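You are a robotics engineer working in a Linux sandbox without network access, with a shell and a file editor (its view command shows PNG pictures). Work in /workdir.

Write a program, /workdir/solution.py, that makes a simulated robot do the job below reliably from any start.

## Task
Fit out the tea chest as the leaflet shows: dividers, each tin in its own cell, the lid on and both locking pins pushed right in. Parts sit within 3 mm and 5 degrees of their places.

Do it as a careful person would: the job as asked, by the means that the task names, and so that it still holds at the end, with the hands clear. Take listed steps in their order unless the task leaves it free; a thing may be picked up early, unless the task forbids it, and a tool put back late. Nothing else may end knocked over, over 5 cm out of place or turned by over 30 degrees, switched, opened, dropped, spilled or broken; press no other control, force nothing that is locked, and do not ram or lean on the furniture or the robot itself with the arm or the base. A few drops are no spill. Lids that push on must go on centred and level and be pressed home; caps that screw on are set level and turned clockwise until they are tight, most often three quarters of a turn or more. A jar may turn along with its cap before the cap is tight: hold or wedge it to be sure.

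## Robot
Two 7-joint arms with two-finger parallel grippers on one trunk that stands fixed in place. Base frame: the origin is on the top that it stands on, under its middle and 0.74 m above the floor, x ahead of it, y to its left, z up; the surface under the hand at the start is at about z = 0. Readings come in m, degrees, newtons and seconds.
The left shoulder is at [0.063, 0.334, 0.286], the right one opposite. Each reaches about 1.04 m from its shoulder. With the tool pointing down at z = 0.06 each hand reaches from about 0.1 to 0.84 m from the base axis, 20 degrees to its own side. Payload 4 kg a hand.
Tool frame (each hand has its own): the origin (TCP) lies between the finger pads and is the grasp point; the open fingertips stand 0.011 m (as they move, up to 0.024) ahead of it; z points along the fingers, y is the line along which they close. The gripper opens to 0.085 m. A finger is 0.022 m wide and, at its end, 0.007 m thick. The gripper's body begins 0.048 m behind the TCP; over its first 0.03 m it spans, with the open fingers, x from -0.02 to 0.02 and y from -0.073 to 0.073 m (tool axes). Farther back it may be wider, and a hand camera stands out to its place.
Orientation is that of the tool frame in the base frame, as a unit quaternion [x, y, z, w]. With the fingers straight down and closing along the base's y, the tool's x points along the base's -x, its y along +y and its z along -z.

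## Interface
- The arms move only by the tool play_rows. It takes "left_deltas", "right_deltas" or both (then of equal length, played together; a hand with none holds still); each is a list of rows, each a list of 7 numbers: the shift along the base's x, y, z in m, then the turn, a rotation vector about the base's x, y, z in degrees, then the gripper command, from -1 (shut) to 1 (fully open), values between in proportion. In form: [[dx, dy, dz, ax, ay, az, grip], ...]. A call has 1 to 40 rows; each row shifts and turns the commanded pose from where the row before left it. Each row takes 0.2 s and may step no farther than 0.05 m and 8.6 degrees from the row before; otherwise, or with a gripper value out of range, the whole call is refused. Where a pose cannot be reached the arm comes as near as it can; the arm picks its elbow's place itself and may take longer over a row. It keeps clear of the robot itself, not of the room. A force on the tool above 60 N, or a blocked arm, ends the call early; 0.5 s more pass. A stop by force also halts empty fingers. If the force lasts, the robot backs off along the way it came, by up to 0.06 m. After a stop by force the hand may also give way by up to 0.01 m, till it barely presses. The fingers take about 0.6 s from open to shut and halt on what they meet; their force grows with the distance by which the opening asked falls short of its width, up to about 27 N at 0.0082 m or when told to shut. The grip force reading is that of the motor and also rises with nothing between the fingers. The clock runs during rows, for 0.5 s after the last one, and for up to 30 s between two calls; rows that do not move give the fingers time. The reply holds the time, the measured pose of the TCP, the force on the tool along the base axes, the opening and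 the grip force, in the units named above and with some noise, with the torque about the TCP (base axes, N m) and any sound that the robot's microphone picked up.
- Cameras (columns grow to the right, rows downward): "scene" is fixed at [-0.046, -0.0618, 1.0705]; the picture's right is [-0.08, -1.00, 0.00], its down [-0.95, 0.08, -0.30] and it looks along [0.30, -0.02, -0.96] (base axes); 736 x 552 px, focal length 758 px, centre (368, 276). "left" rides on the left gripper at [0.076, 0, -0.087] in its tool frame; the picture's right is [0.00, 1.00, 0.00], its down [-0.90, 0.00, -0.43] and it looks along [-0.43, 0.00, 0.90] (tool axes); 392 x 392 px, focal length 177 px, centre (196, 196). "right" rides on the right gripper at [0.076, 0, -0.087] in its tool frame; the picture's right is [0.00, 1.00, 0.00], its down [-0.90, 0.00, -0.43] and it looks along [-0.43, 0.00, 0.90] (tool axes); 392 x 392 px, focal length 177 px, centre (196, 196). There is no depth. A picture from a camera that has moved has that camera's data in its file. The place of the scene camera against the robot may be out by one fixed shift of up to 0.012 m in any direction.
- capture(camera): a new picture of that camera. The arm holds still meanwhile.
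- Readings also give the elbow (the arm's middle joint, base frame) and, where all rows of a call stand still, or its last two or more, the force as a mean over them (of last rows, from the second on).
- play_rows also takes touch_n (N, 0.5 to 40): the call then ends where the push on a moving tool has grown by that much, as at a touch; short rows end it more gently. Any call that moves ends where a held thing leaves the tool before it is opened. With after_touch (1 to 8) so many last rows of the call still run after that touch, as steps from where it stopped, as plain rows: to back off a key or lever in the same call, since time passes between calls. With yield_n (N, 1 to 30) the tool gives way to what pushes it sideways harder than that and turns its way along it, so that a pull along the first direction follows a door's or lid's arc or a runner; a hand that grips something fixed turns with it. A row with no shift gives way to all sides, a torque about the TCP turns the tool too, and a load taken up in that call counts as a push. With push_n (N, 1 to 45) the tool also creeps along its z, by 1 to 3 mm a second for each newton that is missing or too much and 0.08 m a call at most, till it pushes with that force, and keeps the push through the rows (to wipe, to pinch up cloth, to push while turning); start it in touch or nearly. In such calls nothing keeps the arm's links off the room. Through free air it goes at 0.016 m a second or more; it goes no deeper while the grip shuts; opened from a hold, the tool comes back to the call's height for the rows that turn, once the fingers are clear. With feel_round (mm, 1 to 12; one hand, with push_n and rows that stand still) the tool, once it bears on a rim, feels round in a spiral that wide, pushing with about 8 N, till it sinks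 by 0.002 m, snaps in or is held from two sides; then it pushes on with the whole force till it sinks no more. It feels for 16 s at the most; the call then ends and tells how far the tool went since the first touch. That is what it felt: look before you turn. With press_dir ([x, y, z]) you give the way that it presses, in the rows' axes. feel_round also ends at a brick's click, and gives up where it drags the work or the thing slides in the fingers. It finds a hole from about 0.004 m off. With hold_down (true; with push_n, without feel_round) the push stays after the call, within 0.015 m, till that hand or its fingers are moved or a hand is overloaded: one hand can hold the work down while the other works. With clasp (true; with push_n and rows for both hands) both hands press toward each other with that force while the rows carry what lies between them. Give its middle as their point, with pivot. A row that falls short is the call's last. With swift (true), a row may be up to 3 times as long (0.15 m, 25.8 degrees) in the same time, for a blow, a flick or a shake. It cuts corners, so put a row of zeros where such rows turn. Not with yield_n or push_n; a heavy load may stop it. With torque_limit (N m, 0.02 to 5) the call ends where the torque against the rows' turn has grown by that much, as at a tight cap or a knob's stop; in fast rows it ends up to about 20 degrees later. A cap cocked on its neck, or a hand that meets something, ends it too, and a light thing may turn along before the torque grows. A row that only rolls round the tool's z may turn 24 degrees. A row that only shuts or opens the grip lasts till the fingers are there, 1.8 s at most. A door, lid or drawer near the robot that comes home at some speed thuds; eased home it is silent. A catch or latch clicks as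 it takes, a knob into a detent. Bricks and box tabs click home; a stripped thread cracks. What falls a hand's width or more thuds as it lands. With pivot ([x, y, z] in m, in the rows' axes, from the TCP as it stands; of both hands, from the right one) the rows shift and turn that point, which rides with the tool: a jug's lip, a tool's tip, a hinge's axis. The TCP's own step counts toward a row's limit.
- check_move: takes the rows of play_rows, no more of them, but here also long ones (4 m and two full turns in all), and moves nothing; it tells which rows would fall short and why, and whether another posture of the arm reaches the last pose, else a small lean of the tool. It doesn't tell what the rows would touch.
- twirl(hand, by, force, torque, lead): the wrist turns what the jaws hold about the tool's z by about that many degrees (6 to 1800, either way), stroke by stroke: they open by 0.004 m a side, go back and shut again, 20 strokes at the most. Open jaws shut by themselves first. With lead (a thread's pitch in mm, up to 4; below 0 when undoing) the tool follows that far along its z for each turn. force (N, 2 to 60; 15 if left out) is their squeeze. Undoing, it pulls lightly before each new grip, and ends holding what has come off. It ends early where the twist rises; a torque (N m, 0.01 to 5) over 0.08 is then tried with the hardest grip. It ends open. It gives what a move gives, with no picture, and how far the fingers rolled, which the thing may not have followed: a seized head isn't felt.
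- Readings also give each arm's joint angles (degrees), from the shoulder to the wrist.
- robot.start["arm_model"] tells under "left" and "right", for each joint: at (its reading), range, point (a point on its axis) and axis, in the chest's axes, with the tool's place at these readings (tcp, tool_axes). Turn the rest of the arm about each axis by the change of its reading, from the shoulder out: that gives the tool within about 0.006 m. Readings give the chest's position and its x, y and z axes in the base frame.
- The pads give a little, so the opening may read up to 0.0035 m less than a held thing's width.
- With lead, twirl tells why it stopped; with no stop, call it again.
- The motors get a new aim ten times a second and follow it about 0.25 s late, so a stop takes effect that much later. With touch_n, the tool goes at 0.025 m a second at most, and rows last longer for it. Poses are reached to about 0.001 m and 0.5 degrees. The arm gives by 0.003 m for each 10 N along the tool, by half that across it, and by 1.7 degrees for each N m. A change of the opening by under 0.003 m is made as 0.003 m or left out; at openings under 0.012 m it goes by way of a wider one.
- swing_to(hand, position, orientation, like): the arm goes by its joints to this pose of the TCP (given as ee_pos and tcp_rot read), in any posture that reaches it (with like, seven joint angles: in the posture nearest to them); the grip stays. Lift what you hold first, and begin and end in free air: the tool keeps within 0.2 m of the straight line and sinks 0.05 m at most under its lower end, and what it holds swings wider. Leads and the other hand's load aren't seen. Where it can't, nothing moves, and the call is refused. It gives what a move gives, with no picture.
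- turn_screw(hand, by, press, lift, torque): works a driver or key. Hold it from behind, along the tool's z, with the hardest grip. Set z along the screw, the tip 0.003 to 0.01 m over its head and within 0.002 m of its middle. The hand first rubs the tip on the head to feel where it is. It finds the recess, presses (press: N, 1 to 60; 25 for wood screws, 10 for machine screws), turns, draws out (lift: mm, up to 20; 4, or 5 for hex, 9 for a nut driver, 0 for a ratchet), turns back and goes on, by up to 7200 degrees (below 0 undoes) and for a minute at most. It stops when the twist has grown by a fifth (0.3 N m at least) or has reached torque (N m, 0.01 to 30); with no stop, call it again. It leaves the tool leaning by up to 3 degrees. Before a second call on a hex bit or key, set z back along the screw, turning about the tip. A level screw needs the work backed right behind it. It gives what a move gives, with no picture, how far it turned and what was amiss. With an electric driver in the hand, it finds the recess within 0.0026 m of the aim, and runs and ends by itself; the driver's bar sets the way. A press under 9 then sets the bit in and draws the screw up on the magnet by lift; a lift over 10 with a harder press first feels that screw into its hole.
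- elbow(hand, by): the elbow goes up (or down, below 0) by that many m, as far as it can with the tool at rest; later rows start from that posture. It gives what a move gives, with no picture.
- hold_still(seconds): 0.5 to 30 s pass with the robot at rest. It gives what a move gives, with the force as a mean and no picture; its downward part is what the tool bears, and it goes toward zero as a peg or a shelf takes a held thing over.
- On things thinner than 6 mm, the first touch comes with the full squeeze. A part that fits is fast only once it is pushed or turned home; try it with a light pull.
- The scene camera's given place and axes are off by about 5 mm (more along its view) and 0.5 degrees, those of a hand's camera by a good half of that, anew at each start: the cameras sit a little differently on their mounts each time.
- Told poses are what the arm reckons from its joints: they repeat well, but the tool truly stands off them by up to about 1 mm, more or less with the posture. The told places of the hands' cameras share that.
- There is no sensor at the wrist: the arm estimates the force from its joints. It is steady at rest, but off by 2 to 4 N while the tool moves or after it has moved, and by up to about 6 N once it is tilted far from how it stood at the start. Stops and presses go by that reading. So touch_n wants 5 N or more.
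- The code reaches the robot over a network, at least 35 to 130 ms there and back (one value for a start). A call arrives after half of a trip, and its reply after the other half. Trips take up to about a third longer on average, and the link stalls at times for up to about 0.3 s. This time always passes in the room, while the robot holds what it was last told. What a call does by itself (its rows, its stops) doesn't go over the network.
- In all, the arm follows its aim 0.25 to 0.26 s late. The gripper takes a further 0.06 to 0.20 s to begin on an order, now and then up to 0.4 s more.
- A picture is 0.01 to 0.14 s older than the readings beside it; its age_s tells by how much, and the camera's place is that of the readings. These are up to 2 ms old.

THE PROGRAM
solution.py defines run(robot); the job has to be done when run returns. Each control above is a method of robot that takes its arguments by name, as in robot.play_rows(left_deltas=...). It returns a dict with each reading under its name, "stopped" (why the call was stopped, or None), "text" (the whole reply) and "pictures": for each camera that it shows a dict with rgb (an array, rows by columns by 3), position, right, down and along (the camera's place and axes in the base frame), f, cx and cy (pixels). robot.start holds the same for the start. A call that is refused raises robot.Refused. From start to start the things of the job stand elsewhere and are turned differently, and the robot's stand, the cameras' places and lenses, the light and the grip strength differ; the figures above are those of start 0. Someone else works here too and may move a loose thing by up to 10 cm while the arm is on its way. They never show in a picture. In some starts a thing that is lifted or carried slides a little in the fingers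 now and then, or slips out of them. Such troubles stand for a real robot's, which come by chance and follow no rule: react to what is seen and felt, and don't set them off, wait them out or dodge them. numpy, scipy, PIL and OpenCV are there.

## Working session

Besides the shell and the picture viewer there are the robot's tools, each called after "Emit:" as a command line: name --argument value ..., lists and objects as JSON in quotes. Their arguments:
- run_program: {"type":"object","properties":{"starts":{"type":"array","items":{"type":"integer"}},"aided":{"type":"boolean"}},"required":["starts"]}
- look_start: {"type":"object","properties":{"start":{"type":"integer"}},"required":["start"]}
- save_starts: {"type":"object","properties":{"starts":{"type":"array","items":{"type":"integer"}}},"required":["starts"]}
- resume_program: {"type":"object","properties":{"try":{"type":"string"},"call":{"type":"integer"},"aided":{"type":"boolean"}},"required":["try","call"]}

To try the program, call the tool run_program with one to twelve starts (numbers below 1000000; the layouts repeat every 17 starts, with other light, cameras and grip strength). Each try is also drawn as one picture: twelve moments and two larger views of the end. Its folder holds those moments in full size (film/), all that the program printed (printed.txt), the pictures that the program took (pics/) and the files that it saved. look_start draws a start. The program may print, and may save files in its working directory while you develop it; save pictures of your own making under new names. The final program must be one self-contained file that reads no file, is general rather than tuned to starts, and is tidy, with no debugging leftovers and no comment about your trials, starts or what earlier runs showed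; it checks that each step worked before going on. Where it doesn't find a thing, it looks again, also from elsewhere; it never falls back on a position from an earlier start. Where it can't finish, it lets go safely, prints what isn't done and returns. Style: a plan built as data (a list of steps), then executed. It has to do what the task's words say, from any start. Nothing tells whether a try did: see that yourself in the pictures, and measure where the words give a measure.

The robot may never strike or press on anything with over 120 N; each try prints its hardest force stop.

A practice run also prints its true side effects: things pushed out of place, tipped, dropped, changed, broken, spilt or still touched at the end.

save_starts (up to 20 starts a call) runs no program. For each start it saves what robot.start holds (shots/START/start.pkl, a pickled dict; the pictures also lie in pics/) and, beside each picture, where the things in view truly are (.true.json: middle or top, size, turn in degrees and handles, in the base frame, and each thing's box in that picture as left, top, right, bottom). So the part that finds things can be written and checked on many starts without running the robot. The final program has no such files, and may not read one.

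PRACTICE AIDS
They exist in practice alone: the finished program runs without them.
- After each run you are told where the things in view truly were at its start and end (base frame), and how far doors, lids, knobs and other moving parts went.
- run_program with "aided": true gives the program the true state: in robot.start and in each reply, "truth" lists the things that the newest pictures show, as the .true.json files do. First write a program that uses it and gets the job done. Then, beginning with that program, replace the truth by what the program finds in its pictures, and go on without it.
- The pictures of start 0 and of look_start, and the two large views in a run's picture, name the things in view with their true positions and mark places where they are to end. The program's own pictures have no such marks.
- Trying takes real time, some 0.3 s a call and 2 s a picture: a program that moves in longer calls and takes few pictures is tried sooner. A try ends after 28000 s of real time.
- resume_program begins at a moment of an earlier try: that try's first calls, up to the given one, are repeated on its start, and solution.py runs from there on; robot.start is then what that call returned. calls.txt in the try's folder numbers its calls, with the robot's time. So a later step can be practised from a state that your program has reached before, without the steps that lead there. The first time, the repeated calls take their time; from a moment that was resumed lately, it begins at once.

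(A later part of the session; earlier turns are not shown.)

View /workdir/tmp/a.png

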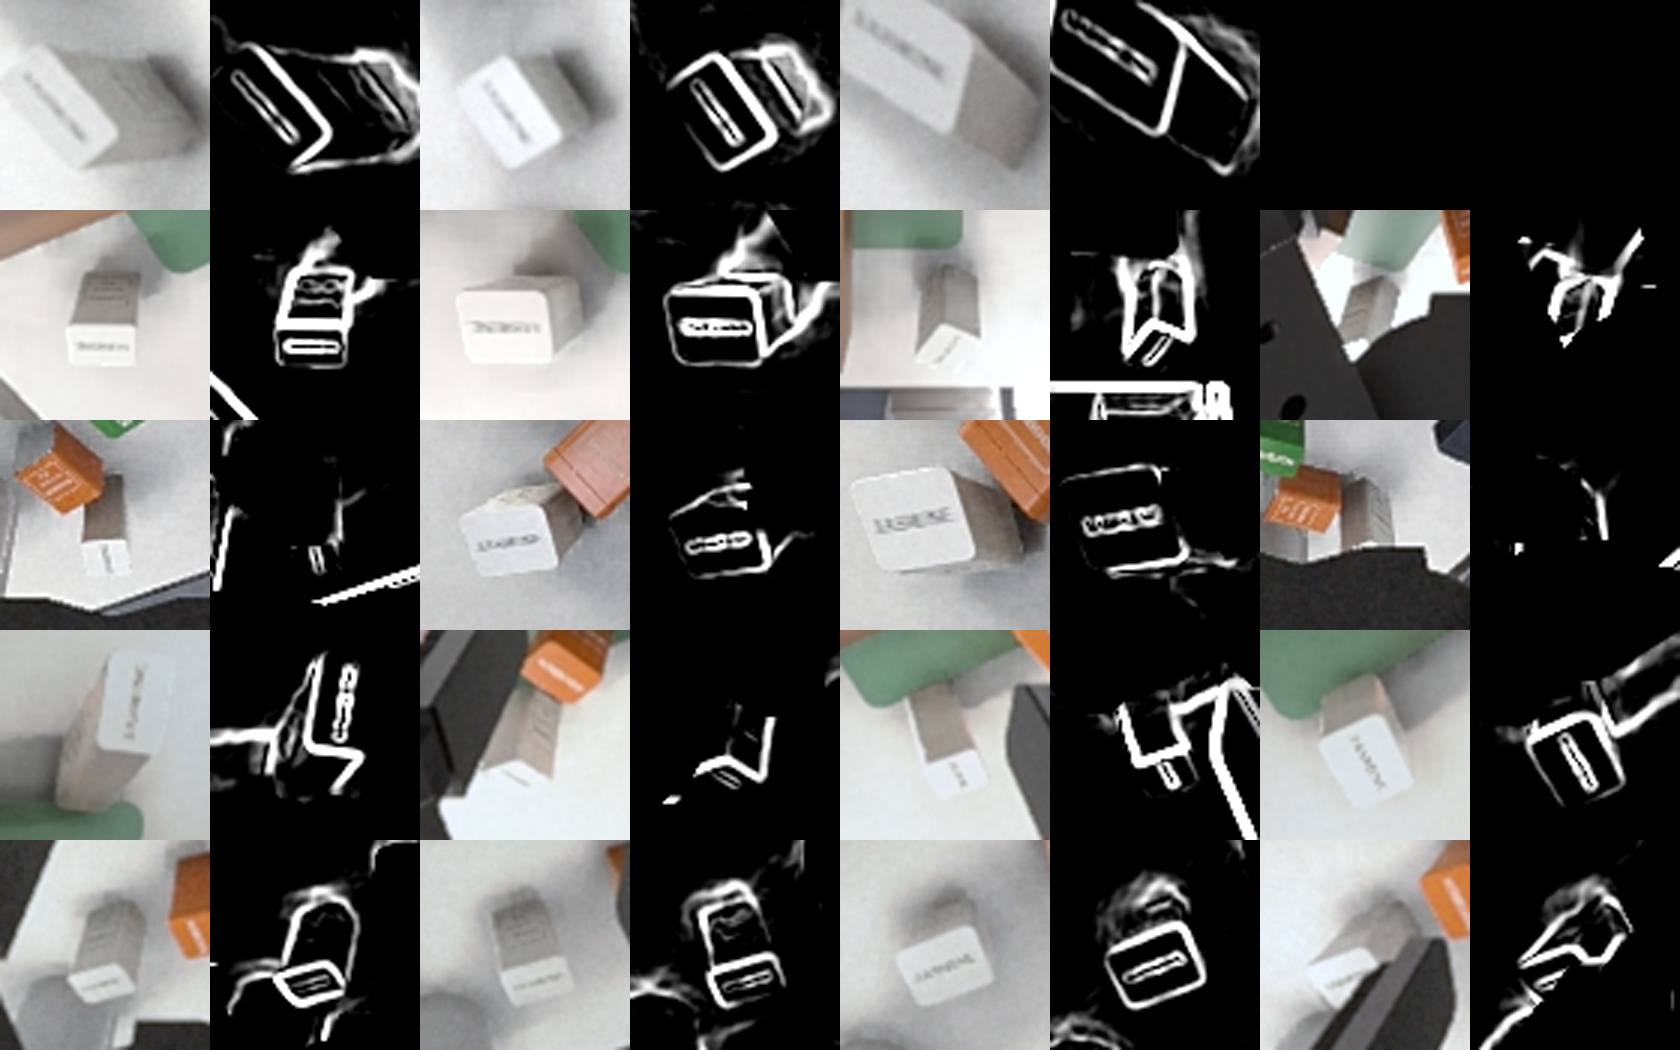

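```bash
cd /workdir && ls -la . src tmp | head -100
```

```text
.:
total 64
drwxr-xr-x  8 agent agent  4096 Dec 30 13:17 .
drwxr-xr-x 22 root  root   4096 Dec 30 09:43 ..
drwxr-xr-x  2 agent agent  4096 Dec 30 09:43 pics
drwxr-xr-x 17 agent agent  4096 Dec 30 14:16 runs
drwxr-xr-x 19 agent agent  4096 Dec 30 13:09 shots
-rw-r--r--  1 agent agent 24272 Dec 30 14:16 solution.py
drwxr-xr-x  2 agent agent  4096 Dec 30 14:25 src
drwxr-xr-x  3 agent agent  4096 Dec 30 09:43 start0
drwxr-xr-x  2 agent agent  4096 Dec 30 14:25 tmp

src:
total 64
drwxr-xr-x 2 agent agent  4096 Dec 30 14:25 .
drwxr-xr-x 8 agent agent  4096 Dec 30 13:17 ..
-rw-r--r-- 1 agent agent   702 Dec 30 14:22 a_head.py
-rw-r--r-- 1 agent agent  4025 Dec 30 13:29 b_geom.py
-rw-r--r-- 1 agent agent  2495 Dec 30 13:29 c_hand.py
-rw-r--r-- 1 agent agent  5996 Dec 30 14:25 d1_shapes.py
-rw-r--r-- 1 agent agent 14109 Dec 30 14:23 d2_vision.py
-rw-r--r-- 1 agent agent  4108 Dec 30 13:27 e_kin.py
-rw-r--r-- 1 agent agent  8666 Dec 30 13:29 f_arm.py

tmp:
total 26108
drwxr-xr-x 2 agent agent    4096 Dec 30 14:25 .
drwxr-xr-x 8 agent agent    4096 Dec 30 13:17 ..
-rw-r--r-- 1 agent agent 1067992 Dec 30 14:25 a.png
-rw-r--r-- 1 agent agent 1207402 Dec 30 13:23 b.png
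-rw-r--r-- 1 agent agent 1702442 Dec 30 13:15 c.png
-rw-r--r-- 1 agent agent   18974 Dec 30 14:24 cal.pkl
-rw-r--r-- 1 agent agent    2329 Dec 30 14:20 col.py
-rw-r--r-- 1 agent agent    6481 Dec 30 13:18 fit0.py
-rw-r--r-- 1 agent agent    1517 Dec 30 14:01 fit1.py
-rw-r--r-- 1 agent agent    1078 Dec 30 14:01 fit2.py
-rw-r--r-- 1 agent agent    1944 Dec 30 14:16 fit3.py
-rw-r--r-- 1 agent agent     738 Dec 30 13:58 geo.py
-rw-r--r-- 1 agent agent    1454 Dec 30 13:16 leaf.py
-rw-r--r-- 1 agent agent 2334236 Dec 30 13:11 m0.png
-rw-r--r-- 1 agent agent 2346260 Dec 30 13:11 m12.png
-rw-r--r-- 1 agent agent  617865 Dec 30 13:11 m16.png
-rw-r--r-- 1 agent agent 2359331 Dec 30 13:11 m4.png
-rw-r--r-- 1 agent agent 2269220 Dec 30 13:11 m8.png
-rw-r--r-- 1 agent agent     771 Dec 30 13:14 mont.py
-rw-r--r-- 1 agent agent 1567603 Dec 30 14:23 o_004_start0.png
-rw-r--r-- 1 agent agent 1394288 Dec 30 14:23 o_005_start1.png
-rw-r--r-- 1 agent agent 1435025 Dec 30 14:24 o_005_start10.png
-rw-r--r-- 1 agent agent 1397087 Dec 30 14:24 o_005_start13.png
-rw-r--r-- 1 agent agent 1445077 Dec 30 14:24 o_005_start16.png
-rw-r--r-- 1 agent agent 1411786 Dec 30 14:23 o_005_start2.png
-rw-r--r-- 1 agent agent 1364582 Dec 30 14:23 o_005_start4.png
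-rw-r--r-- 1 agent agent 1164849 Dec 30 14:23 o_005_start6.png
-rw-r--r-- 1 agent agent 1478862 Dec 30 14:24 o_005_start8.png
-rw-r--r-- 1 agent agent     747 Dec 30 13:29 rec.py
-rw-r--r-- 1 agent agent     528 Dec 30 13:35 sheet.py
-rw-r--r-- 1 agent agent    1252 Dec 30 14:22 t1.py
-rw-r--r-- 1 agent agent    2834 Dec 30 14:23 t2.py
-rw-r--r-- 1 agent agent     563 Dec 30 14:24 t3.py
-rw-r--r-- 1 agent agent    1277 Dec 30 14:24 t4.py
-rw-r--r-- 1 agent agent     801 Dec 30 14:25 t5.py
-rw-r--r-- 1 agent agent     815 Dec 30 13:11 tab.py
-rw-r--r-- 1 agent agent    1898 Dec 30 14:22 vlib.py
-rw-r--r-- 1 agent agent    1568 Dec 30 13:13 x1.py
-rw-r--r-- 1 agent agent    3407 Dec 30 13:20 x2.py
-rw-r--r-- 1 agent agent    4729 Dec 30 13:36 x3.py
-rw-r--r-- 1 agent agent    4716 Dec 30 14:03 x4.py
-rw-r--r-- 1 agent agent    3574 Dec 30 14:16 x5.py
-rw-r--r-- 1 agent agent    1944 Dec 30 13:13 xlib.py
```

```bash
cd /workdir && cat src/a_head.py src/b_geom.py src/c_hand.py src/d1_shapes.py
```

```text
"""Fits out the tea chest: four dividers, nine tins, the lid and two locking pins.

All places come from the hand cameras. One arm works while the other is parked overhead.
Lengths are in metres and angles in degrees unless a name or comment says otherwise.
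"""
from collections import namedtuple
from functools import lru_cache
from itertools import product

import cv2
import numpy as np
from scipy.sparse import csr_matrix
from scipy.spatial.transform import Rotation

MM = 0.001
EX, EY, EZ = np.eye(3)
CORNERS = np.array(list(product((-1, 1), repeat=3)))
HANDS = ("left", "right")


class Setback(Exception):
    """An attempt went wrong in a way that a fresh look and another attempt may mend."""


# ---------------------------------------------------------------- geometry

def unit(v):
    v = np.asarray(v, float)
    return v / (np.linalg.norm(v, axis=-1, keepdims=True) + 1e-12)


def turn(axis, degrees):
    return Rotation.from_rotvec(unit(axis) * np.radians(degrees)).as_matrix()


def pose(p=(0, 0, 0), R=np.eye(3)):
    p, R = np.asarray(p, float), np.asarray(R, float)
    T = np.zeros(np.broadcast_shapes(p.shape[:-1], R.shape[:-2]) + (4, 4))
    T[..., :3, :3], T[..., :3, 3], T[..., 3, 3] = R, p, 1
    return T


def inv(T):
    Rt = np.swapaxes(T[..., :3, :3], -1, -2)
    return pose(-(Rt @ T[..., :3, 3:])[..., 0], Rt)


def apply(T, points):
    """Points moved by one pose, or by each pose of a stack."""
    shift = T[..., None, :3, 3] if np.ndim(points) > 1 else T[..., :3, 3]
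    return np.asarray(points, float) @ np.swapaxes(T[..., :3, :3], -1, -2) + shift


def twist(x):
    """The pose made of a shift x[:3] and a rotation vector x[3:] in radians."""
    x = np.array(x, float)
    return pose(x[..., :3], Rotation.from_rotvec(x[..., 3:]).as_matrix())


def untwist(T):
    return np.concatenate([T[..., :3, 3], Rotation.from_matrix(T[..., :3, :3]).as_rotvec()], -1)


def apart(A, B):
    """The distance and the angle between two poses."""
    x = untwist(inv(A) @ B)
    return np.linalg.norm(x[..., :3], axis=-1), np.degrees(np.linalg.norm(x[..., 3:], axis=-1))


def raised(T, height):
    return pose(np.multiply.outer(height, EZ)) @ T


def heading(T):
    return np.degrees(np.arctan2(T[1, 0], T[0, 0]))


def levelled(T, z):
    return pose([T[0, 3], T[1, 3], z], turn(EZ, heading(T)))


def downward(yaw):
    """The tool's rotation with the fingers straight down."""
    return turn(EZ, yaw) @ np.diag([-1.0, 1.0, -1.0])


Box = namedtuple("Box", "T half radius", defaults=(0.0,))


def block(lo, hi, scale=MM):
    lo, hi = np.multiply(lo, scale), np.multiply(hi, scale)
    return Box(pose((lo + hi) / 2), np.abs(hi - lo) / 2)


def capsule(a, b, radius):
    axis = np.subtract(b, a)
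    R = Rotation.align_vectors([unit(axis)], [EZ])[0].as_matrix()
    return Box(pose(np.add(a, b) / 2, R), EZ * np.linalg.norm(axis) / 2, radius)


def moved(T, boxes):
    return [Box(T @ box.T, box.half, box.radius) for box in boxes]


def distance(box, points):
    d = np.abs((points - box.T[:3, 3]) @ box.T[:3, :3]) - box.half
    outside = np.maximum(d, 0)
    return np.sqrt(np.einsum("...i,...i", outside, outside)) + np.minimum(d.max(-1), 0) - box.radius


def clearance(centres, radii, boxes, enough=0.04):
    """For each set of balls in centres[..., n, 3], the least room that the boxes leave it."""
    least = np.full(centres.shape[:-2], enough)
    flat = centres.reshape(-1, *centres.shape[-2:])
    lo, hi = flat.min(0), flat.max(0)
    reach = np.linalg.norm(hi - lo, axis=1) / 2 + radii + enough
    for box in boxes:
        near = distance(box, (lo + hi) / 2) < reach
        if near.any():
            least = np.minimum(least, (distance(box, centres[..., near, :]) - radii[near]).min(-1))
    return least


def hidden(points, eye, boxes, shrink=0.2 * MM):
    """Which points have a box between them and the eye."""
    result = np.zeros(points.shape[:-1], bool)
    for box in boxes:
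        start = (points - box.T[:3, 3]) @ box.T[:3, :3]
        ray = (eye - points) @ box.T[:3, :3] + 1e-12
        half = box.half + box.radius - shrink
        a, b = (-half - start) / ray, (half - start) / ray
        enter, leave = np.minimum(a, b).max(-1), np.maximum(a, b).min(-1)
        result |= (leave > np.maximum(enter, 0)) & (enter < 1)
    return result


def skin(boxes, step):
    """Balls of no radius over the surfaces of the boxes."""
    balls = []
    for box in boxes:
        half = box.half + box.radius
        grid = np.array(list(product(*[np.linspace(-h, h, 2 + int(2 * h / step)) for h in half])))
        grid = apply(box.T, grid[np.isclose(np.abs(grid), half).any(1)])
        balls.append(np.c_[grid, np.zeros(len(grid))])
    return np.vstack(balls)


# ---------------------------------------------------------------- the robot's body

FULL_GAP = 85 * MM
PAD_HALF_WIDTH = 11 * MM
PAD_LENGTH = 37.5 * MM
MAST = [capsule((0, 0, 0), (0, 0, 0.06), 0.048), block((-110, -28, 75), (78, 28, 118)),
        capsule((0, 0, 0.1), (-0.15, -0.02, 0.71), 0.025), capsule((-0.12, -0.06, 0.82), (-0.12, 0.04, 0.82), 0.08)]


def fingertip(gap):
    """How far the fingertips stand ahead of the TCP at this opening."""
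    link = 56.5 * MM
    return 11 * MM + 0.913 * (np.sqrt(link ** 2 - (gap / 2 - 5 * MM) ** 2) - np.sqrt(link ** 2 - (37.5 * MM) ** 2))


def finger_boxes(gap):
    """Pads and finger backs in the tool frame."""
    y, z = gap / 2 / MM, fingertip(gap) / MM
    return [box for s in (1, -1) for box in (block((-11, s * y, z - 37.5), (11, s * (y + 7), z)),
                                             block((-7.5, s * (y + 7), z - 40), (7.5, s * (y + 14), z - 6)))]


@lru_cache(maxsize=None)
def linkage_balls(gap_mm):
    """Balls (x, y, z, radius) that fill the hand behind its fingers, in the tool frame."""
    y, z, shut = gap_mm / 2, fingertip(gap_mm * MM) / MM, 1 - gap_mm / 85
    knuckle, joint = np.array([y + 7.5, z - 44]), np.array([y + 26, z - 50])
    crank = np.array([62 + 12 * shut - 17 * shut ** 2, -92 + 24 * shut])
    links = [(knuckle, joint, 4, (-7, 7), 7.5), (joint, crank, 6, (-7, 7), 8),
             (knuckle, (12.7, -83), 7, (-13, 0, 13), 7), ((0, -68), (20, -70), 3, (-5, 5), 17),
             ((0, -95), (25, -95), 2, (-8, 8), 28), ((0, -158), (30, -158), 3, (40, 62), 19)]
    balls = [(x, s * p[0], p[1], r) for a, b, n, xs, r in links
             for p in np.linspace(a, b, n) for x in xs for s in (1, -1)]
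    balls += [(0, 0, back, 43) for back in range(-125, -311, -23)]
    balls += [(79, 0, -102, 24), (50, 0, -118, 14)]
    return np.array(balls) * MM


@lru_cache(maxsize=None)
def _hand_balls(gap_mm):
    return np.vstack([skin(finger_boxes(gap_mm * MM), 5.6 * MM), linkage_balls(gap_mm)])


def hand_balls(gap):
    return _hand_balls(int(round(gap / MM)))


def room_for(poses, balls, boxes, enough=0.04):
    """The clearance of a body made of balls at each of the poses."""
    poses = np.asarray(poses)
    if poses.ndim == 2:
        return float(room_for(poses[None], balls, boxes, enough)[0])
    parts = [clearance(apply(poses[i:i + 64], balls[:, :3]), balls[:, 3], boxes, enough)
             for i in range(0, len(poses), 64)]
    return np.concatenate(parts) if parts else np.zeros(0)


# ---------------------------------------------------------------- what the parts look like

Colour = namedtuple("Colour", "hue spread saturation value")
COLOURS = {
    "red": Colour(2, 12, (0.3, 2), (0.25, 9)), "orange": Colour(21, 8, (0.58, 2), (0.4, 9)),
    "yellow": Colour(48, 8, (0.58, 2), (0.3, 9)), "green": Colour(113, 19, (0.24, 2), (0.15, 9)),
    "blue": Colour(221, 16, (0.33, 2), (0.25, 9)), "purple": Colour(270, 22, (0.2, 2), (0.15, 9)),
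    "pink": Colour(338, 14, (0.18, 0.52), (0.25, 9)), "black": Colour(0, 999, (-1, 0.4), (-1, 0.42)),
    "white": Colour(0, 999, (-1, 0.16), (0.42, 9)), "walnut": Colour(21, 12, (0.22, 2), (-1, 0.85)),
    "maple": Colour(39, 10, (0.17, 0.68), (0.3, 9)), "ivory": Colour(40, 35, (0.04, 0.35), (0.6, 9)),
    "brass": Colour(46, 9, (0.5, 2), (0.25, 9)), "mat": Colour(148, 17, (0.17, 2), (0.15, 9)),
}

Edges = namedtuple("Edges", "points tangents faces smooth lengths")
Shape = namedtuple("Shape", "edges solids symmetries rests girth")
ALONG_X = pose(R=np.array([EY, EZ, EX]).T)
ALONG_Y = pose(R=np.array([EX, EZ, -EY]).T)


def rectangle(x, y, rounding=0.0):
    angles = np.radians([0, 30, 60, 90] if rounding else [0])
    corner = np.c_[np.cos(angles), np.sin(angles)] * rounding + (x - rounding, y - rounding)
    return np.vstack([corner, corner[::-1] * (-1, 1), -corner, corner[::-1] * (1, -1)])


def circle(radius):
    angles = np.radians(np.arange(0, 360, 20))
    return radius * np.c_[np.cos(angles), np.sin(angles)]


def mirrored(half):
    return np.vstack([half, np.array(half[::-1]) * (-1, 1)])


def prism(outline, lo, hi, step, frame=np.eye(4), rims=(-1, 1), hollow=False):
    """Rows of samples along the edges of a prism, given in mm with an anticlockwise outline.

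    A row holds the point, the tangent, the normals of the two faces that meet there, whether
    they meet smoothly (so that only a silhouette shows) and the length that the sample stands for.
    """
    corners = np.c_[outline, np.zeros(len(outline))]
    ends = np.roll(corners, -1, 0)
    sides = np.cross(unit(ends - corners), EZ) * (-1 if hollow else 1)
    lines = []
    for a, b, side, before in zip(corners, ends, sides, np.roll(sides, 1, 0)):
        lines.append((a + lo * EZ, a + hi * EZ, side, before, side @ before > 0.8))
        for rim in rims:
            z = (hi if rim > 0 else lo) * EZ
            lines.append((a + z, b + z, side, EZ if hollow else rim * EZ, False))
    rows, R = [], frame[:3, :3]
    for a, b, one, other, smooth in lines:
        length = np.linalg.norm(b - a)
        count = max(1, round(length / step))
        for t in (np.arange(count) + 0.5) / count:
            rows.append([*apply(frame, (a + t * (b - a)) * MM), *R @ unit(b - a), *R @ one, *R @ other,
                         smooth, length / count * MM])
    return np.array(rows)


def make_shape(prisms, solids, symmetries, rests, girth):
    """Rests are the ways the shape may lie on the plane z = 0; girth is about half its width."""
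    rows = np.vstack(prisms)
    rows = rows[np.random.default_rng(0).permutation(len(rows))]
    edges = Edges(rows[:, :3], rows[:, 3:6], rows[:, 6:12].reshape(-1, 2, 3), rows[:, 12] > 0, rows[:, 13])
    lying = [pose(-EZ * (edges.points @ R[2]).min(), R) for R in rests]
    return Shape(edges, solids, [pose(R=R) for R in symmetries], np.array(lying), girth * MM)


LEVEL, HALF_TURN = np.eye(3), turn(EZ, 180)
CHEST_RIM, CHEST_FLOOR, LID_SEAT, LID_HEIGHT, KNOB_TOP = 56.5, 10, 40, 41.5, 69
LID_HALF = np.array([78.3, 93.3])
HOLE_HEIGHT = 8.3
TIN_HALF = np.array([23.5, 18.5, 31.5])
PIN_HEAD, PIN_SHANK = 15, 13


def make_chest():
    quarter = np.array([(65, 24.5), (68, 24.5), (68, 30.5), (65, 30.5), (65, 80),
                        (25.5, 80), (25.5, 83), (19.5, 83), (19.5, 80)])
    half = mirrored(quarter)
    walls = [block((sx * x0, sy * y0, 0), (sx * x, sy * y, z))
             for x, y, z in ((72, 87, CHEST_RIM), (78.5, 93.5, 38))
             for sx, sy, x0, y0 in ((1, 1, 68, -y), (-1, 1, 68, -y), (1, 1, -x, 83), (1, -1, -x, 83))]
    prisms = [prism(rectangle(78.5, 93.5), 0, 38, 8), prism(rectangle(72, 87), 38, CHEST_RIM, 6, rims=[1]),
              prism(np.vstack([half, -half]), CHEST_RIM - 6, CHEST_RIM, 7, rims=[1], hollow=True)]
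    return make_shape(prisms, walls + [block((-72, -87, 0), (72, 87, CHEST_FLOOR))], [LEVEL, HALF_TURN], [LEVEL], 60)


def make_divider(half_length, slot, slots_up):
    foot = [(half_length - 1.5, -20), (half_length, -13), (half_length, 20)]
    if slots_up:
        half = foot + [(slot + 5.6, 20), (slot + 3, 15), (slot + 3, 0), (slot - 3, 0), (slot - 3, 20)]
    else:
        half = [(slot - 4.5, -20), (slot - 2.7, -15), (slot - 2.7, 0), (slot + 2.7, 0), (slot + 2.7, -15),
                (slot + 4.5, -20)] + foot
    return make_shape([prism(mirrored(half), -2.3, 2.3, 6, ALONG_Y)],
                      [block((-half_length, -2.3, -20), (half_length, 2.3, 20))], [LEVEL, HALF_TURN],
                      [LEVEL, turn(EX, 90), turn(EX, 45), turn(EX, -45)], 12)


CHEST = make_chest()
LONG_DIVIDER = make_divider(82, 27.5, True)
SHORT_DIVIDER = make_divider(67, 22.5, False)
TIN = make_shape([prism(rectangle(23, 18.2, 5.3), -29.8, 31.2, 5)], [block(-TIN_HALF, TIN_HALF)],
                 [LEVEL, HALF_TURN], [LEVEL] + [turn(axis, a) for axis in (EX, EY) for a in (90, 22, -22, 48, -48)], 15)
LID = make_shape([prism(rectangle(*LID_HALF), 0, LID_HEIGHT, 7), prism(circle(13), 56, 65, 5, rims=[])],
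                 [block((*-LID_HALF, 0), (*LID_HALF, LID_HEIGHT)), block((-12, -12, LID_HEIGHT), (12, 12, KNOB_TOP))],
                 [LEVEL, HALF_TURN], [LEVEL], 60)
PIN = make_shape([prism(circle(6), 0, PIN_HEAD, 2.5, ALONG_X), prism(circle(3), 2 - PIN_SHANK, 0, 2.5, ALONG_X, rims=[]),
                  prism(circle(1), -PIN_SHANK, 0.5 - PIN_SHANK, 2.5, ALONG_X, rims=[-1])],
                 [block((0, -4.5, -4.5), (PIN_HEAD, 4.5, 4.5)), block((-PIN_SHANK, -0.5, -0.5), (0, 0.5, 0.5))],
                 [LEVEL], [LEVEL], 5)
```

```bash
cd /workdir && cat src/d2_vision.py
```

```text
# ---------------------------------------------------------------- fitting shapes to pictures

Evidence = namedtuple("Evidence", "owner by_part by_camera offset strength length")
Found = namedtuple("Found", "T support seen")
LOOSE = np.array([0.02, 0.02, 0.02, 0.3, 0.3, 0.3])
FLAT = np.array([0.02, 0.02, 1e-4, 2e-4, 2e-4, 0.3])
SEARCH = ((14, 400), (11, 120), (8, 50), (6, 24), (4, 12), (3, 8), (2, 8), (1.5, 8))
POLISH = ((4, 8), (3, 8), (2, 8), (1.5, 8), (1.5, 8))
TAPS = np.linspace(-1.5, 1.5, 19)


def band(values, lo, hi, softness):
    return np.clip(np.minimum(values - lo, hi - values) / softness + 0.5, 0, 1)


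def lookup(image, uv, interpolation=cv2.INTER_LINEAR):
    """An image's values at any array of pixel positions."""
    flat = uv.reshape(-1, 2).astype(np.float32)
    padded = np.vstack([flat, np.zeros((1024 - len(flat) % 1024, 2), np.float32)]).reshape(-1, 1024, 2)
    values = cv2.remap(image, padded, None, interpolation, borderMode=cv2.BORDER_REPLICATE)
    return values.reshape(-1, *image.shape[2:])[:len(flat)].reshape(uv.shape[:-1] + image.shape[2:])


class Camera:
    """A hand camera: how it truly sits against its told place, and its colour cast."""

    def __init__(self):
        self.correction = np.eye(4)
        self.greys = []

    def balanced(self, rgb):
        """The picture scaled so that the bare table is about (1, 1, 1)."""
        pixels = cv2.blur(rgb, (3, 3))[::3, ::3].reshape(-1, 3).astype(np.float32)
        brightest = pixels.max(1)
        grey = pixels[(pixels.min(1) > 0.75 * brightest) & (brightest > 80) & (brightest < 250)]
        if len(grey) > len(pixels) / 8 or not self.greys:
            self.greys.append(np.median(grey if len(grey) else pixels, 0))
        return rgb.astype(np.float32) / np.median(self.greys, 0).astype(np.float32)


class View:
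    """One picture, with the robot's own parts that stood in its way."""

    def __init__(self, picture, camera, tool, gap, blockers):
        axes = np.array([picture[key] for key in ("right", "down", "along")]).T
        self.told = pose(picture["position"], Rotation.from_matrix(axes).as_matrix())
        self.camera, self.tool, self.gap = camera, tool, gap
        self.blockers = blockers + moved(tool, finger_boxes(gap))
        self.f, self.centre = picture["f"], np.array([picture["cx"], picture["cy"]]) - 0.5
        self.rgb = camera.balanced(np.asarray(picture["rgb"]))
        self.size = np.array(self.rgb.shape[1::-1])
        self.hsv = cv2.cvtColor(cv2.GaussianBlur(self.rgb, (0, 0), 0.8), cv2.COLOR_RGB2HSV)
        self.slopes = {}

    @property
    def T(self):
        return self.told @ self.camera.correction

    def pixels(self, local):
        return self.f * local[..., :2] / np.maximum(local[..., 2:], 1e-3) + self.centre

    def project(self, points):
        local = apply(inv(self.T), points)
        return self.pixels(local), local[..., 2]

    def likeness(self, colour):
        """How well each pixel suits a colour, from 0 to 1."""
        hue, spread, saturation, value = COLOURS[colour]
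        h, s, v = cv2.split(self.hsv)
        return (band((h - hue + 180) % 360 - 180, -spread, spread, 6) * band(s, *saturation, 0.08)
                * band(v, *value, 0.12))

    def slope(self, blur):
        """The colour gradient's products xx, xy and yy, in units of the picture's grain."""
        if blur not in self.slopes:
            smooth = cv2.GaussianBlur(np.sqrt(self.rgb + 0.05), (0, 0), blur)
            gx, gy = (cv2.Sobel(smooth, -1, *order, ksize=1) for order in ((1, 0), (0, 1)))
            products = np.dstack([(gx * gx).sum(2), (gx * gy).sum(2), (gy * gy).sum(2)])
            self.slopes[blur] = products / np.median(products[..., 0] + products[..., 2])
        return self.slopes[blur]

    def depths(self, boxes):
        """The depth of the nearest known thing at each pixel, with a small margin round each."""
        depths = np.full(self.size[::-1], np.inf, np.float32)
        for box in moved(inv(self.T), self.blockers + boxes):
            half = box.half + box.radius * 0.9
            corners = apply(box.T, CORNERS * half)
            if corners[:, 2].max() < 0.02:
                continue
            uv = self.pixels(corners)
            (u0, v0), (u1, v1) = np.clip([uv.min(0), uv.max(0) + 2], 0, self.size).astype(int)
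            u, v = ((np.arange(a, b, dtype=np.float32) - c) / self.f for a, b, c in zip((u0, v0), (u1, v1), self.centre))
            enter, leave = np.float32(0), np.float32(np.inf)
            for axis, h in zip(box.T[:3, :3].T, half):
                ray = np.add.outer(v * axis[1], u * axis[0] + axis[2] + 1e-9).astype(np.float32)
                a, b = np.float32(axis @ box.T[:3, 3] - h) / ray, np.float32(axis @ box.T[:3, 3] + h) / ray
                enter, leave = np.maximum(enter, np.minimum(a, b)), np.minimum(leave, np.maximum(a, b))
            patch = depths[v0:v1, u0:u1]
            np.minimum(patch, enter, out=patch, where=(leave > enter) & (enter > 0))
        links = np.zeros(depths.shape, np.uint8)
        balls = linkage_balls(round(self.gap / MM))
        for (u, v), z, radius in zip(*self.project(apply(self.tool, balls[:, :3])), balls[:, 3]):
            if z > 0.03 and radius < 0.02:
                cv2.circle(links, (int(u), int(v)), int(self.f * radius / z), 1, -1)
        depths[links > 0] = 0
        return cv2.erode(np.minimum(depths, 9), np.ones((3, 3), np.uint8))

    def shows(self, uv, depth, depths):
        inside = (depth > 0.02) & (uv > 3).all(-1) & (uv < self.size - 4).all(-1)
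        return inside & (lookup(depths, uv, cv2.INTER_NEAREST) > depth - 3 * MM)


class Sight:
    """A view made ready for finding one colour among known things."""

    def __init__(self, view, colour, boxes):
        self.view, self.depths, self.likeness = view, view.depths(boxes), view.likeness(colour)
        self.layers = {}

    def layer(self, blur):
        if blur not in self.layers:
            self.layers[blur] = np.dstack([self.view.slope(blur), cv2.GaussianBlur(self.likeness, (0, 0), blur)])
        return self.layers[blur]

    def evidence(self, shape, poses, reach):
        """For each edge sample in sight, how far off the best picture edge lies within reach pixels."""
        view = self.view
        count = max(70, len(shape.edges.points) * 8 // max(8, len(poses)))
        points, tangents, faces, smooth, lengths = (column[:count] for column in shape.edges)
        relative = inv(view.T) @ poses
        eyes = inv(relative)[:, :3, 3]
        facing = np.einsum("hi,mki->hmk", eyes, faces) > np.einsum("mi,mki->mk", points, faces)
        outline = facing[..., 0] != facing[..., 1]
        owner, k = np.nonzero(outline | (facing[..., 0] & ~smooth))
        R = relative[owner, :3, :3]
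        local = np.einsum("nij,nj->ni", R, points[k]) + relative[owner, :3, 3]
        uv = view.pixels(local)
        ok = view.shows(uv, local[:, 2], self.depths)
        if len(shape.solids) > 1:
            ok &= ~hidden(points[k], eyes[owner], shape.solids)
        owner, k, R, local, uv = owner[ok], k[ok], R[ok], local[ok], uv[ok]

        across = np.cross(tangents[k], unit(eyes[owner] - points[k]))
        length = lengths[k] * np.linalg.norm(across, axis=1) * view.f / local[:, 2] * len(shape.edges.points) / len(points)
        across = unit(across) * np.where(np.einsum("ni,nki->n", across, faces[k]) < 0, -1, 1)[:, None]
        seen_across = np.einsum("nij,nj->ni", R, across)
        normal = unit(seen_across[:, :2])
        gain = view.f / (local[:, 2:] * np.linalg.norm(seen_across[:, :2], axis=1, keepdims=True) + 1e-9)
        offset, strength = self.best_edge(uv, normal, outline[owner, k], reach)
        return Evidence(owner, gain * np.c_[across, np.cross(points[k], across)],
                        -gain * np.c_[seen_across, np.cross(local, seen_across)], offset, strength, length)

    def best_edge(self, uv, normal, outline, reach):
        """Searches along each outward normal for an edge with the part's colour on its inner side."""
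        span = max(reach, 3)
        taps = (TAPS * span).astype(np.float32)
        layer = self.layer(0.8 if reach < 5 else 1.3 if reach < 10 else 2.0)
        xx, xy, yy, likeness = np.moveaxis(lookup(layer, uv[:, None] + taps[:, None] * normal[:, None]), -1, 0)
        nx, ny = normal.T[:, :, None].astype(np.float32)
        power = (nx * nx * xx + 2 * nx * ny * xy + ny * ny * yy)
        clean = np.maximum(0, 3 * power - 2 * (xx + yy))[:, 3:-3]
        inner, outer = likeness[:, :-6], likeness[:, 6:]
        suits = np.where(outline[:, None], inner * (1 - 0.55 * outer), 0.45 * np.minimum(inner, outer))
        peak = (power[:, 3:-3] >= power[:, 2:-4]) & (power[:, 3:-3] > power[:, 4:-2])
        response = peak * clean / (clean + 6) * (0.12 + 0.88 * suits)
        best = (response * np.exp(-0.5 * (taps[3:-3] / (0.7 * reach)) ** 2)).argmax(1)
        each = np.arange(len(uv))
        a, b, c = (np.sqrt(np.maximum(power[each, best + i], 0)) for i in (2, 3, 4))
        nudge = np.clip(0.5 * (a - c) / np.minimum(a - 2 * b + c, -1e-6), -0.5, 0.5)
        return taps[best + 3] + nudge * (taps[1] - taps[0]), response[each, best]


def trust(evidence, reach):
    return evidence.length * evidence.strength / (1 + (2.5 * evidence.offset / reach) ** 2) / reach ** 2


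def fit(shape, poses, sights, stages=POLISH, freedom=LOOSE):
    """Draws each pose onto the edges in the pictures, and returns the best ones in order.

    A stage is (reach in pixels, poses kept). Freedom tells how far a pose may stray, along and
    about the shape's own axes, or is the matrix of that prior.
    """
    poses = np.array(poses).reshape(-1, 4, 4)
    strayed = np.zeros((len(poses), 6))
    prior = np.diag(freedom ** -2.0) if freedom.ndim == 1 else freedom
    for reach, keep in stages:
        found = Evidence(*map(np.concatenate, zip(*[sight.evidence(shape, poses, reach) for sight in sights])))
        total = csr_matrix((np.ones(len(found.owner)), (found.owner, np.arange(len(found.owner)))),
                           (len(poses), len(found.owner)))
        J, weighted = found.by_part, found.by_part * trust(found, reach)[:, None]
        normal = (total @ (weighted[:, :, None] * J[:, None, :]).reshape(-1, 36)).reshape(-1, 6, 6) + prior
        step = np.linalg.solve(normal, (total @ (weighted * found.offset[:, None]) - strayed @ prior)[..., None])[..., 0]
        left = found.offset - np.einsum("ni,ni->n", J, step[found.owner])
        seen = total @ found.length
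        support = total @ (found.length * found.strength * np.exp(-0.5 * (left / (0.3 * reach + 0.3)) ** 2))
        support = support / (seen + 0.15 * seen.max() + 1e-9) * 1.15
        order = np.argsort(-support)[:keep]
        poses, strayed = (poses @ twist(step))[order], (strayed + step)[order]
    return [Found(*values) for values in zip(poses, support[order], seen[order])]


def calibrate(camera, shape, T, sights):
    """Corrects a camera's mount from views all round a level shape; returns the shape's pose."""
    prior = np.diag(np.r_[FLAT, 0.003, 0.003, 0.007, [0.006] * 3] ** -2.0)
    strayed = np.r_[np.zeros(6), untwist(camera.correction)]
    for reach in (9, 7, 5, 4, 3, 2, 2, 1.5, 1.5):
        found = Evidence(*map(np.concatenate, zip(*[sight.evidence(shape, T[None], reach) for sight in sights])))
        J = np.c_[found.by_part, found.by_camera]
        weighted = J * trust(found, reach)[:, None]
        step = np.linalg.solve(weighted.T @ J + prior, weighted.T @ found.offset - prior @ strayed)
        strayed += step
        T, camera.correction = T @ twist(step[:6]), camera.correction @ twist(step[6:])
    return T


def votes(sights, maps, points, radius):
    """How much each point looks like the middle of a patch of that radius in all of the maps."""
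    total, count = np.zeros(len(points)), np.zeros(len(points))
    for sight, image in zip(sights, maps):
        view, table = sight.view, cv2.integral(image)
        uv, depth = view.project(points)
        ok = view.shows(uv, depth - radius, sight.depths)
        means = []
        for scale in (1, 3):
            half = (scale * radius * view.f / depth[ok])[:, None]
            (u0, v0), (u1, v1) = (np.clip(uv[ok] + 1 + s * half + (s > 0), 0, view.size).astype(int).T for s in (-1, 1))
            means.append((table[v1, u1] - table[v0, u1] - table[v1, u0] + table[v0, u0]) / ((u1 - u0) * (v1 - v0)))
        weight = np.minimum(1, 0.3 / depth[ok]) ** 2
        total[ok] += weight * np.sqrt(np.maximum(0, means[0] - 0.8 * means[1]))
        count[ok] += weight
    return total / (count + 0.4)


def print_marks(sight):
    """Where sharp marks stand on a pale ground: all that tells a white thing from the table."""
    xx, _, yy = cv2.split(sight.view.slope(0.8))
    pale = cv2.erode(cv2.morphologyEx(sight.likeness, cv2.MORPH_CLOSE, np.ones((3, 3))), np.ones((7, 7)))
    return np.clip(2 * pale * (xx + yy) / (xx + yy + 40) - 0.2, 0, 1)


def peaks(points, scores, spacing, count):
    chosen, scores = [], scores.copy()
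    while len(chosen) < count and scores.max() > 0.08:
        chosen.append(points[scores.argmax()])
        scores[np.linalg.norm((points - chosen[-1])[:, :2], axis=1) < spacing] = 0
    return chosen


def guesses(shape, point, yaws=range(0, 180, 20)):
    """Poses of a shape lying in any way with its middle over a point."""
    middle = shape.edges.points.mean(0)
    poses = (pose(R=np.array([turn(EZ, yaw) for yaw in yaws]))[:, None] @ shape.rests).reshape(-1, 4, 4)
    poses[:, :2, 3] += point[:2] - apply(poses, middle)[:, :2]
    return raised(poses, 5 * MM)


def filled(shape, T, sights):
    """The share of a pose's inside that shows the colour sought."""
    box = shape.solids[0]
    points = apply(T @ box.T, np.random.default_rng(0).uniform(-0.95, 0.95, (150, 3)) * box.half)
    shares = []
    for sight in sights:
        uv, depth = sight.view.project(points)
        shares.append(lookup(sight.likeness, uv[sight.view.shows(uv, depth, sight.depths)]))
    shares = np.concatenate(shares)
    return shares.sum() / (len(shares) + 10)
```

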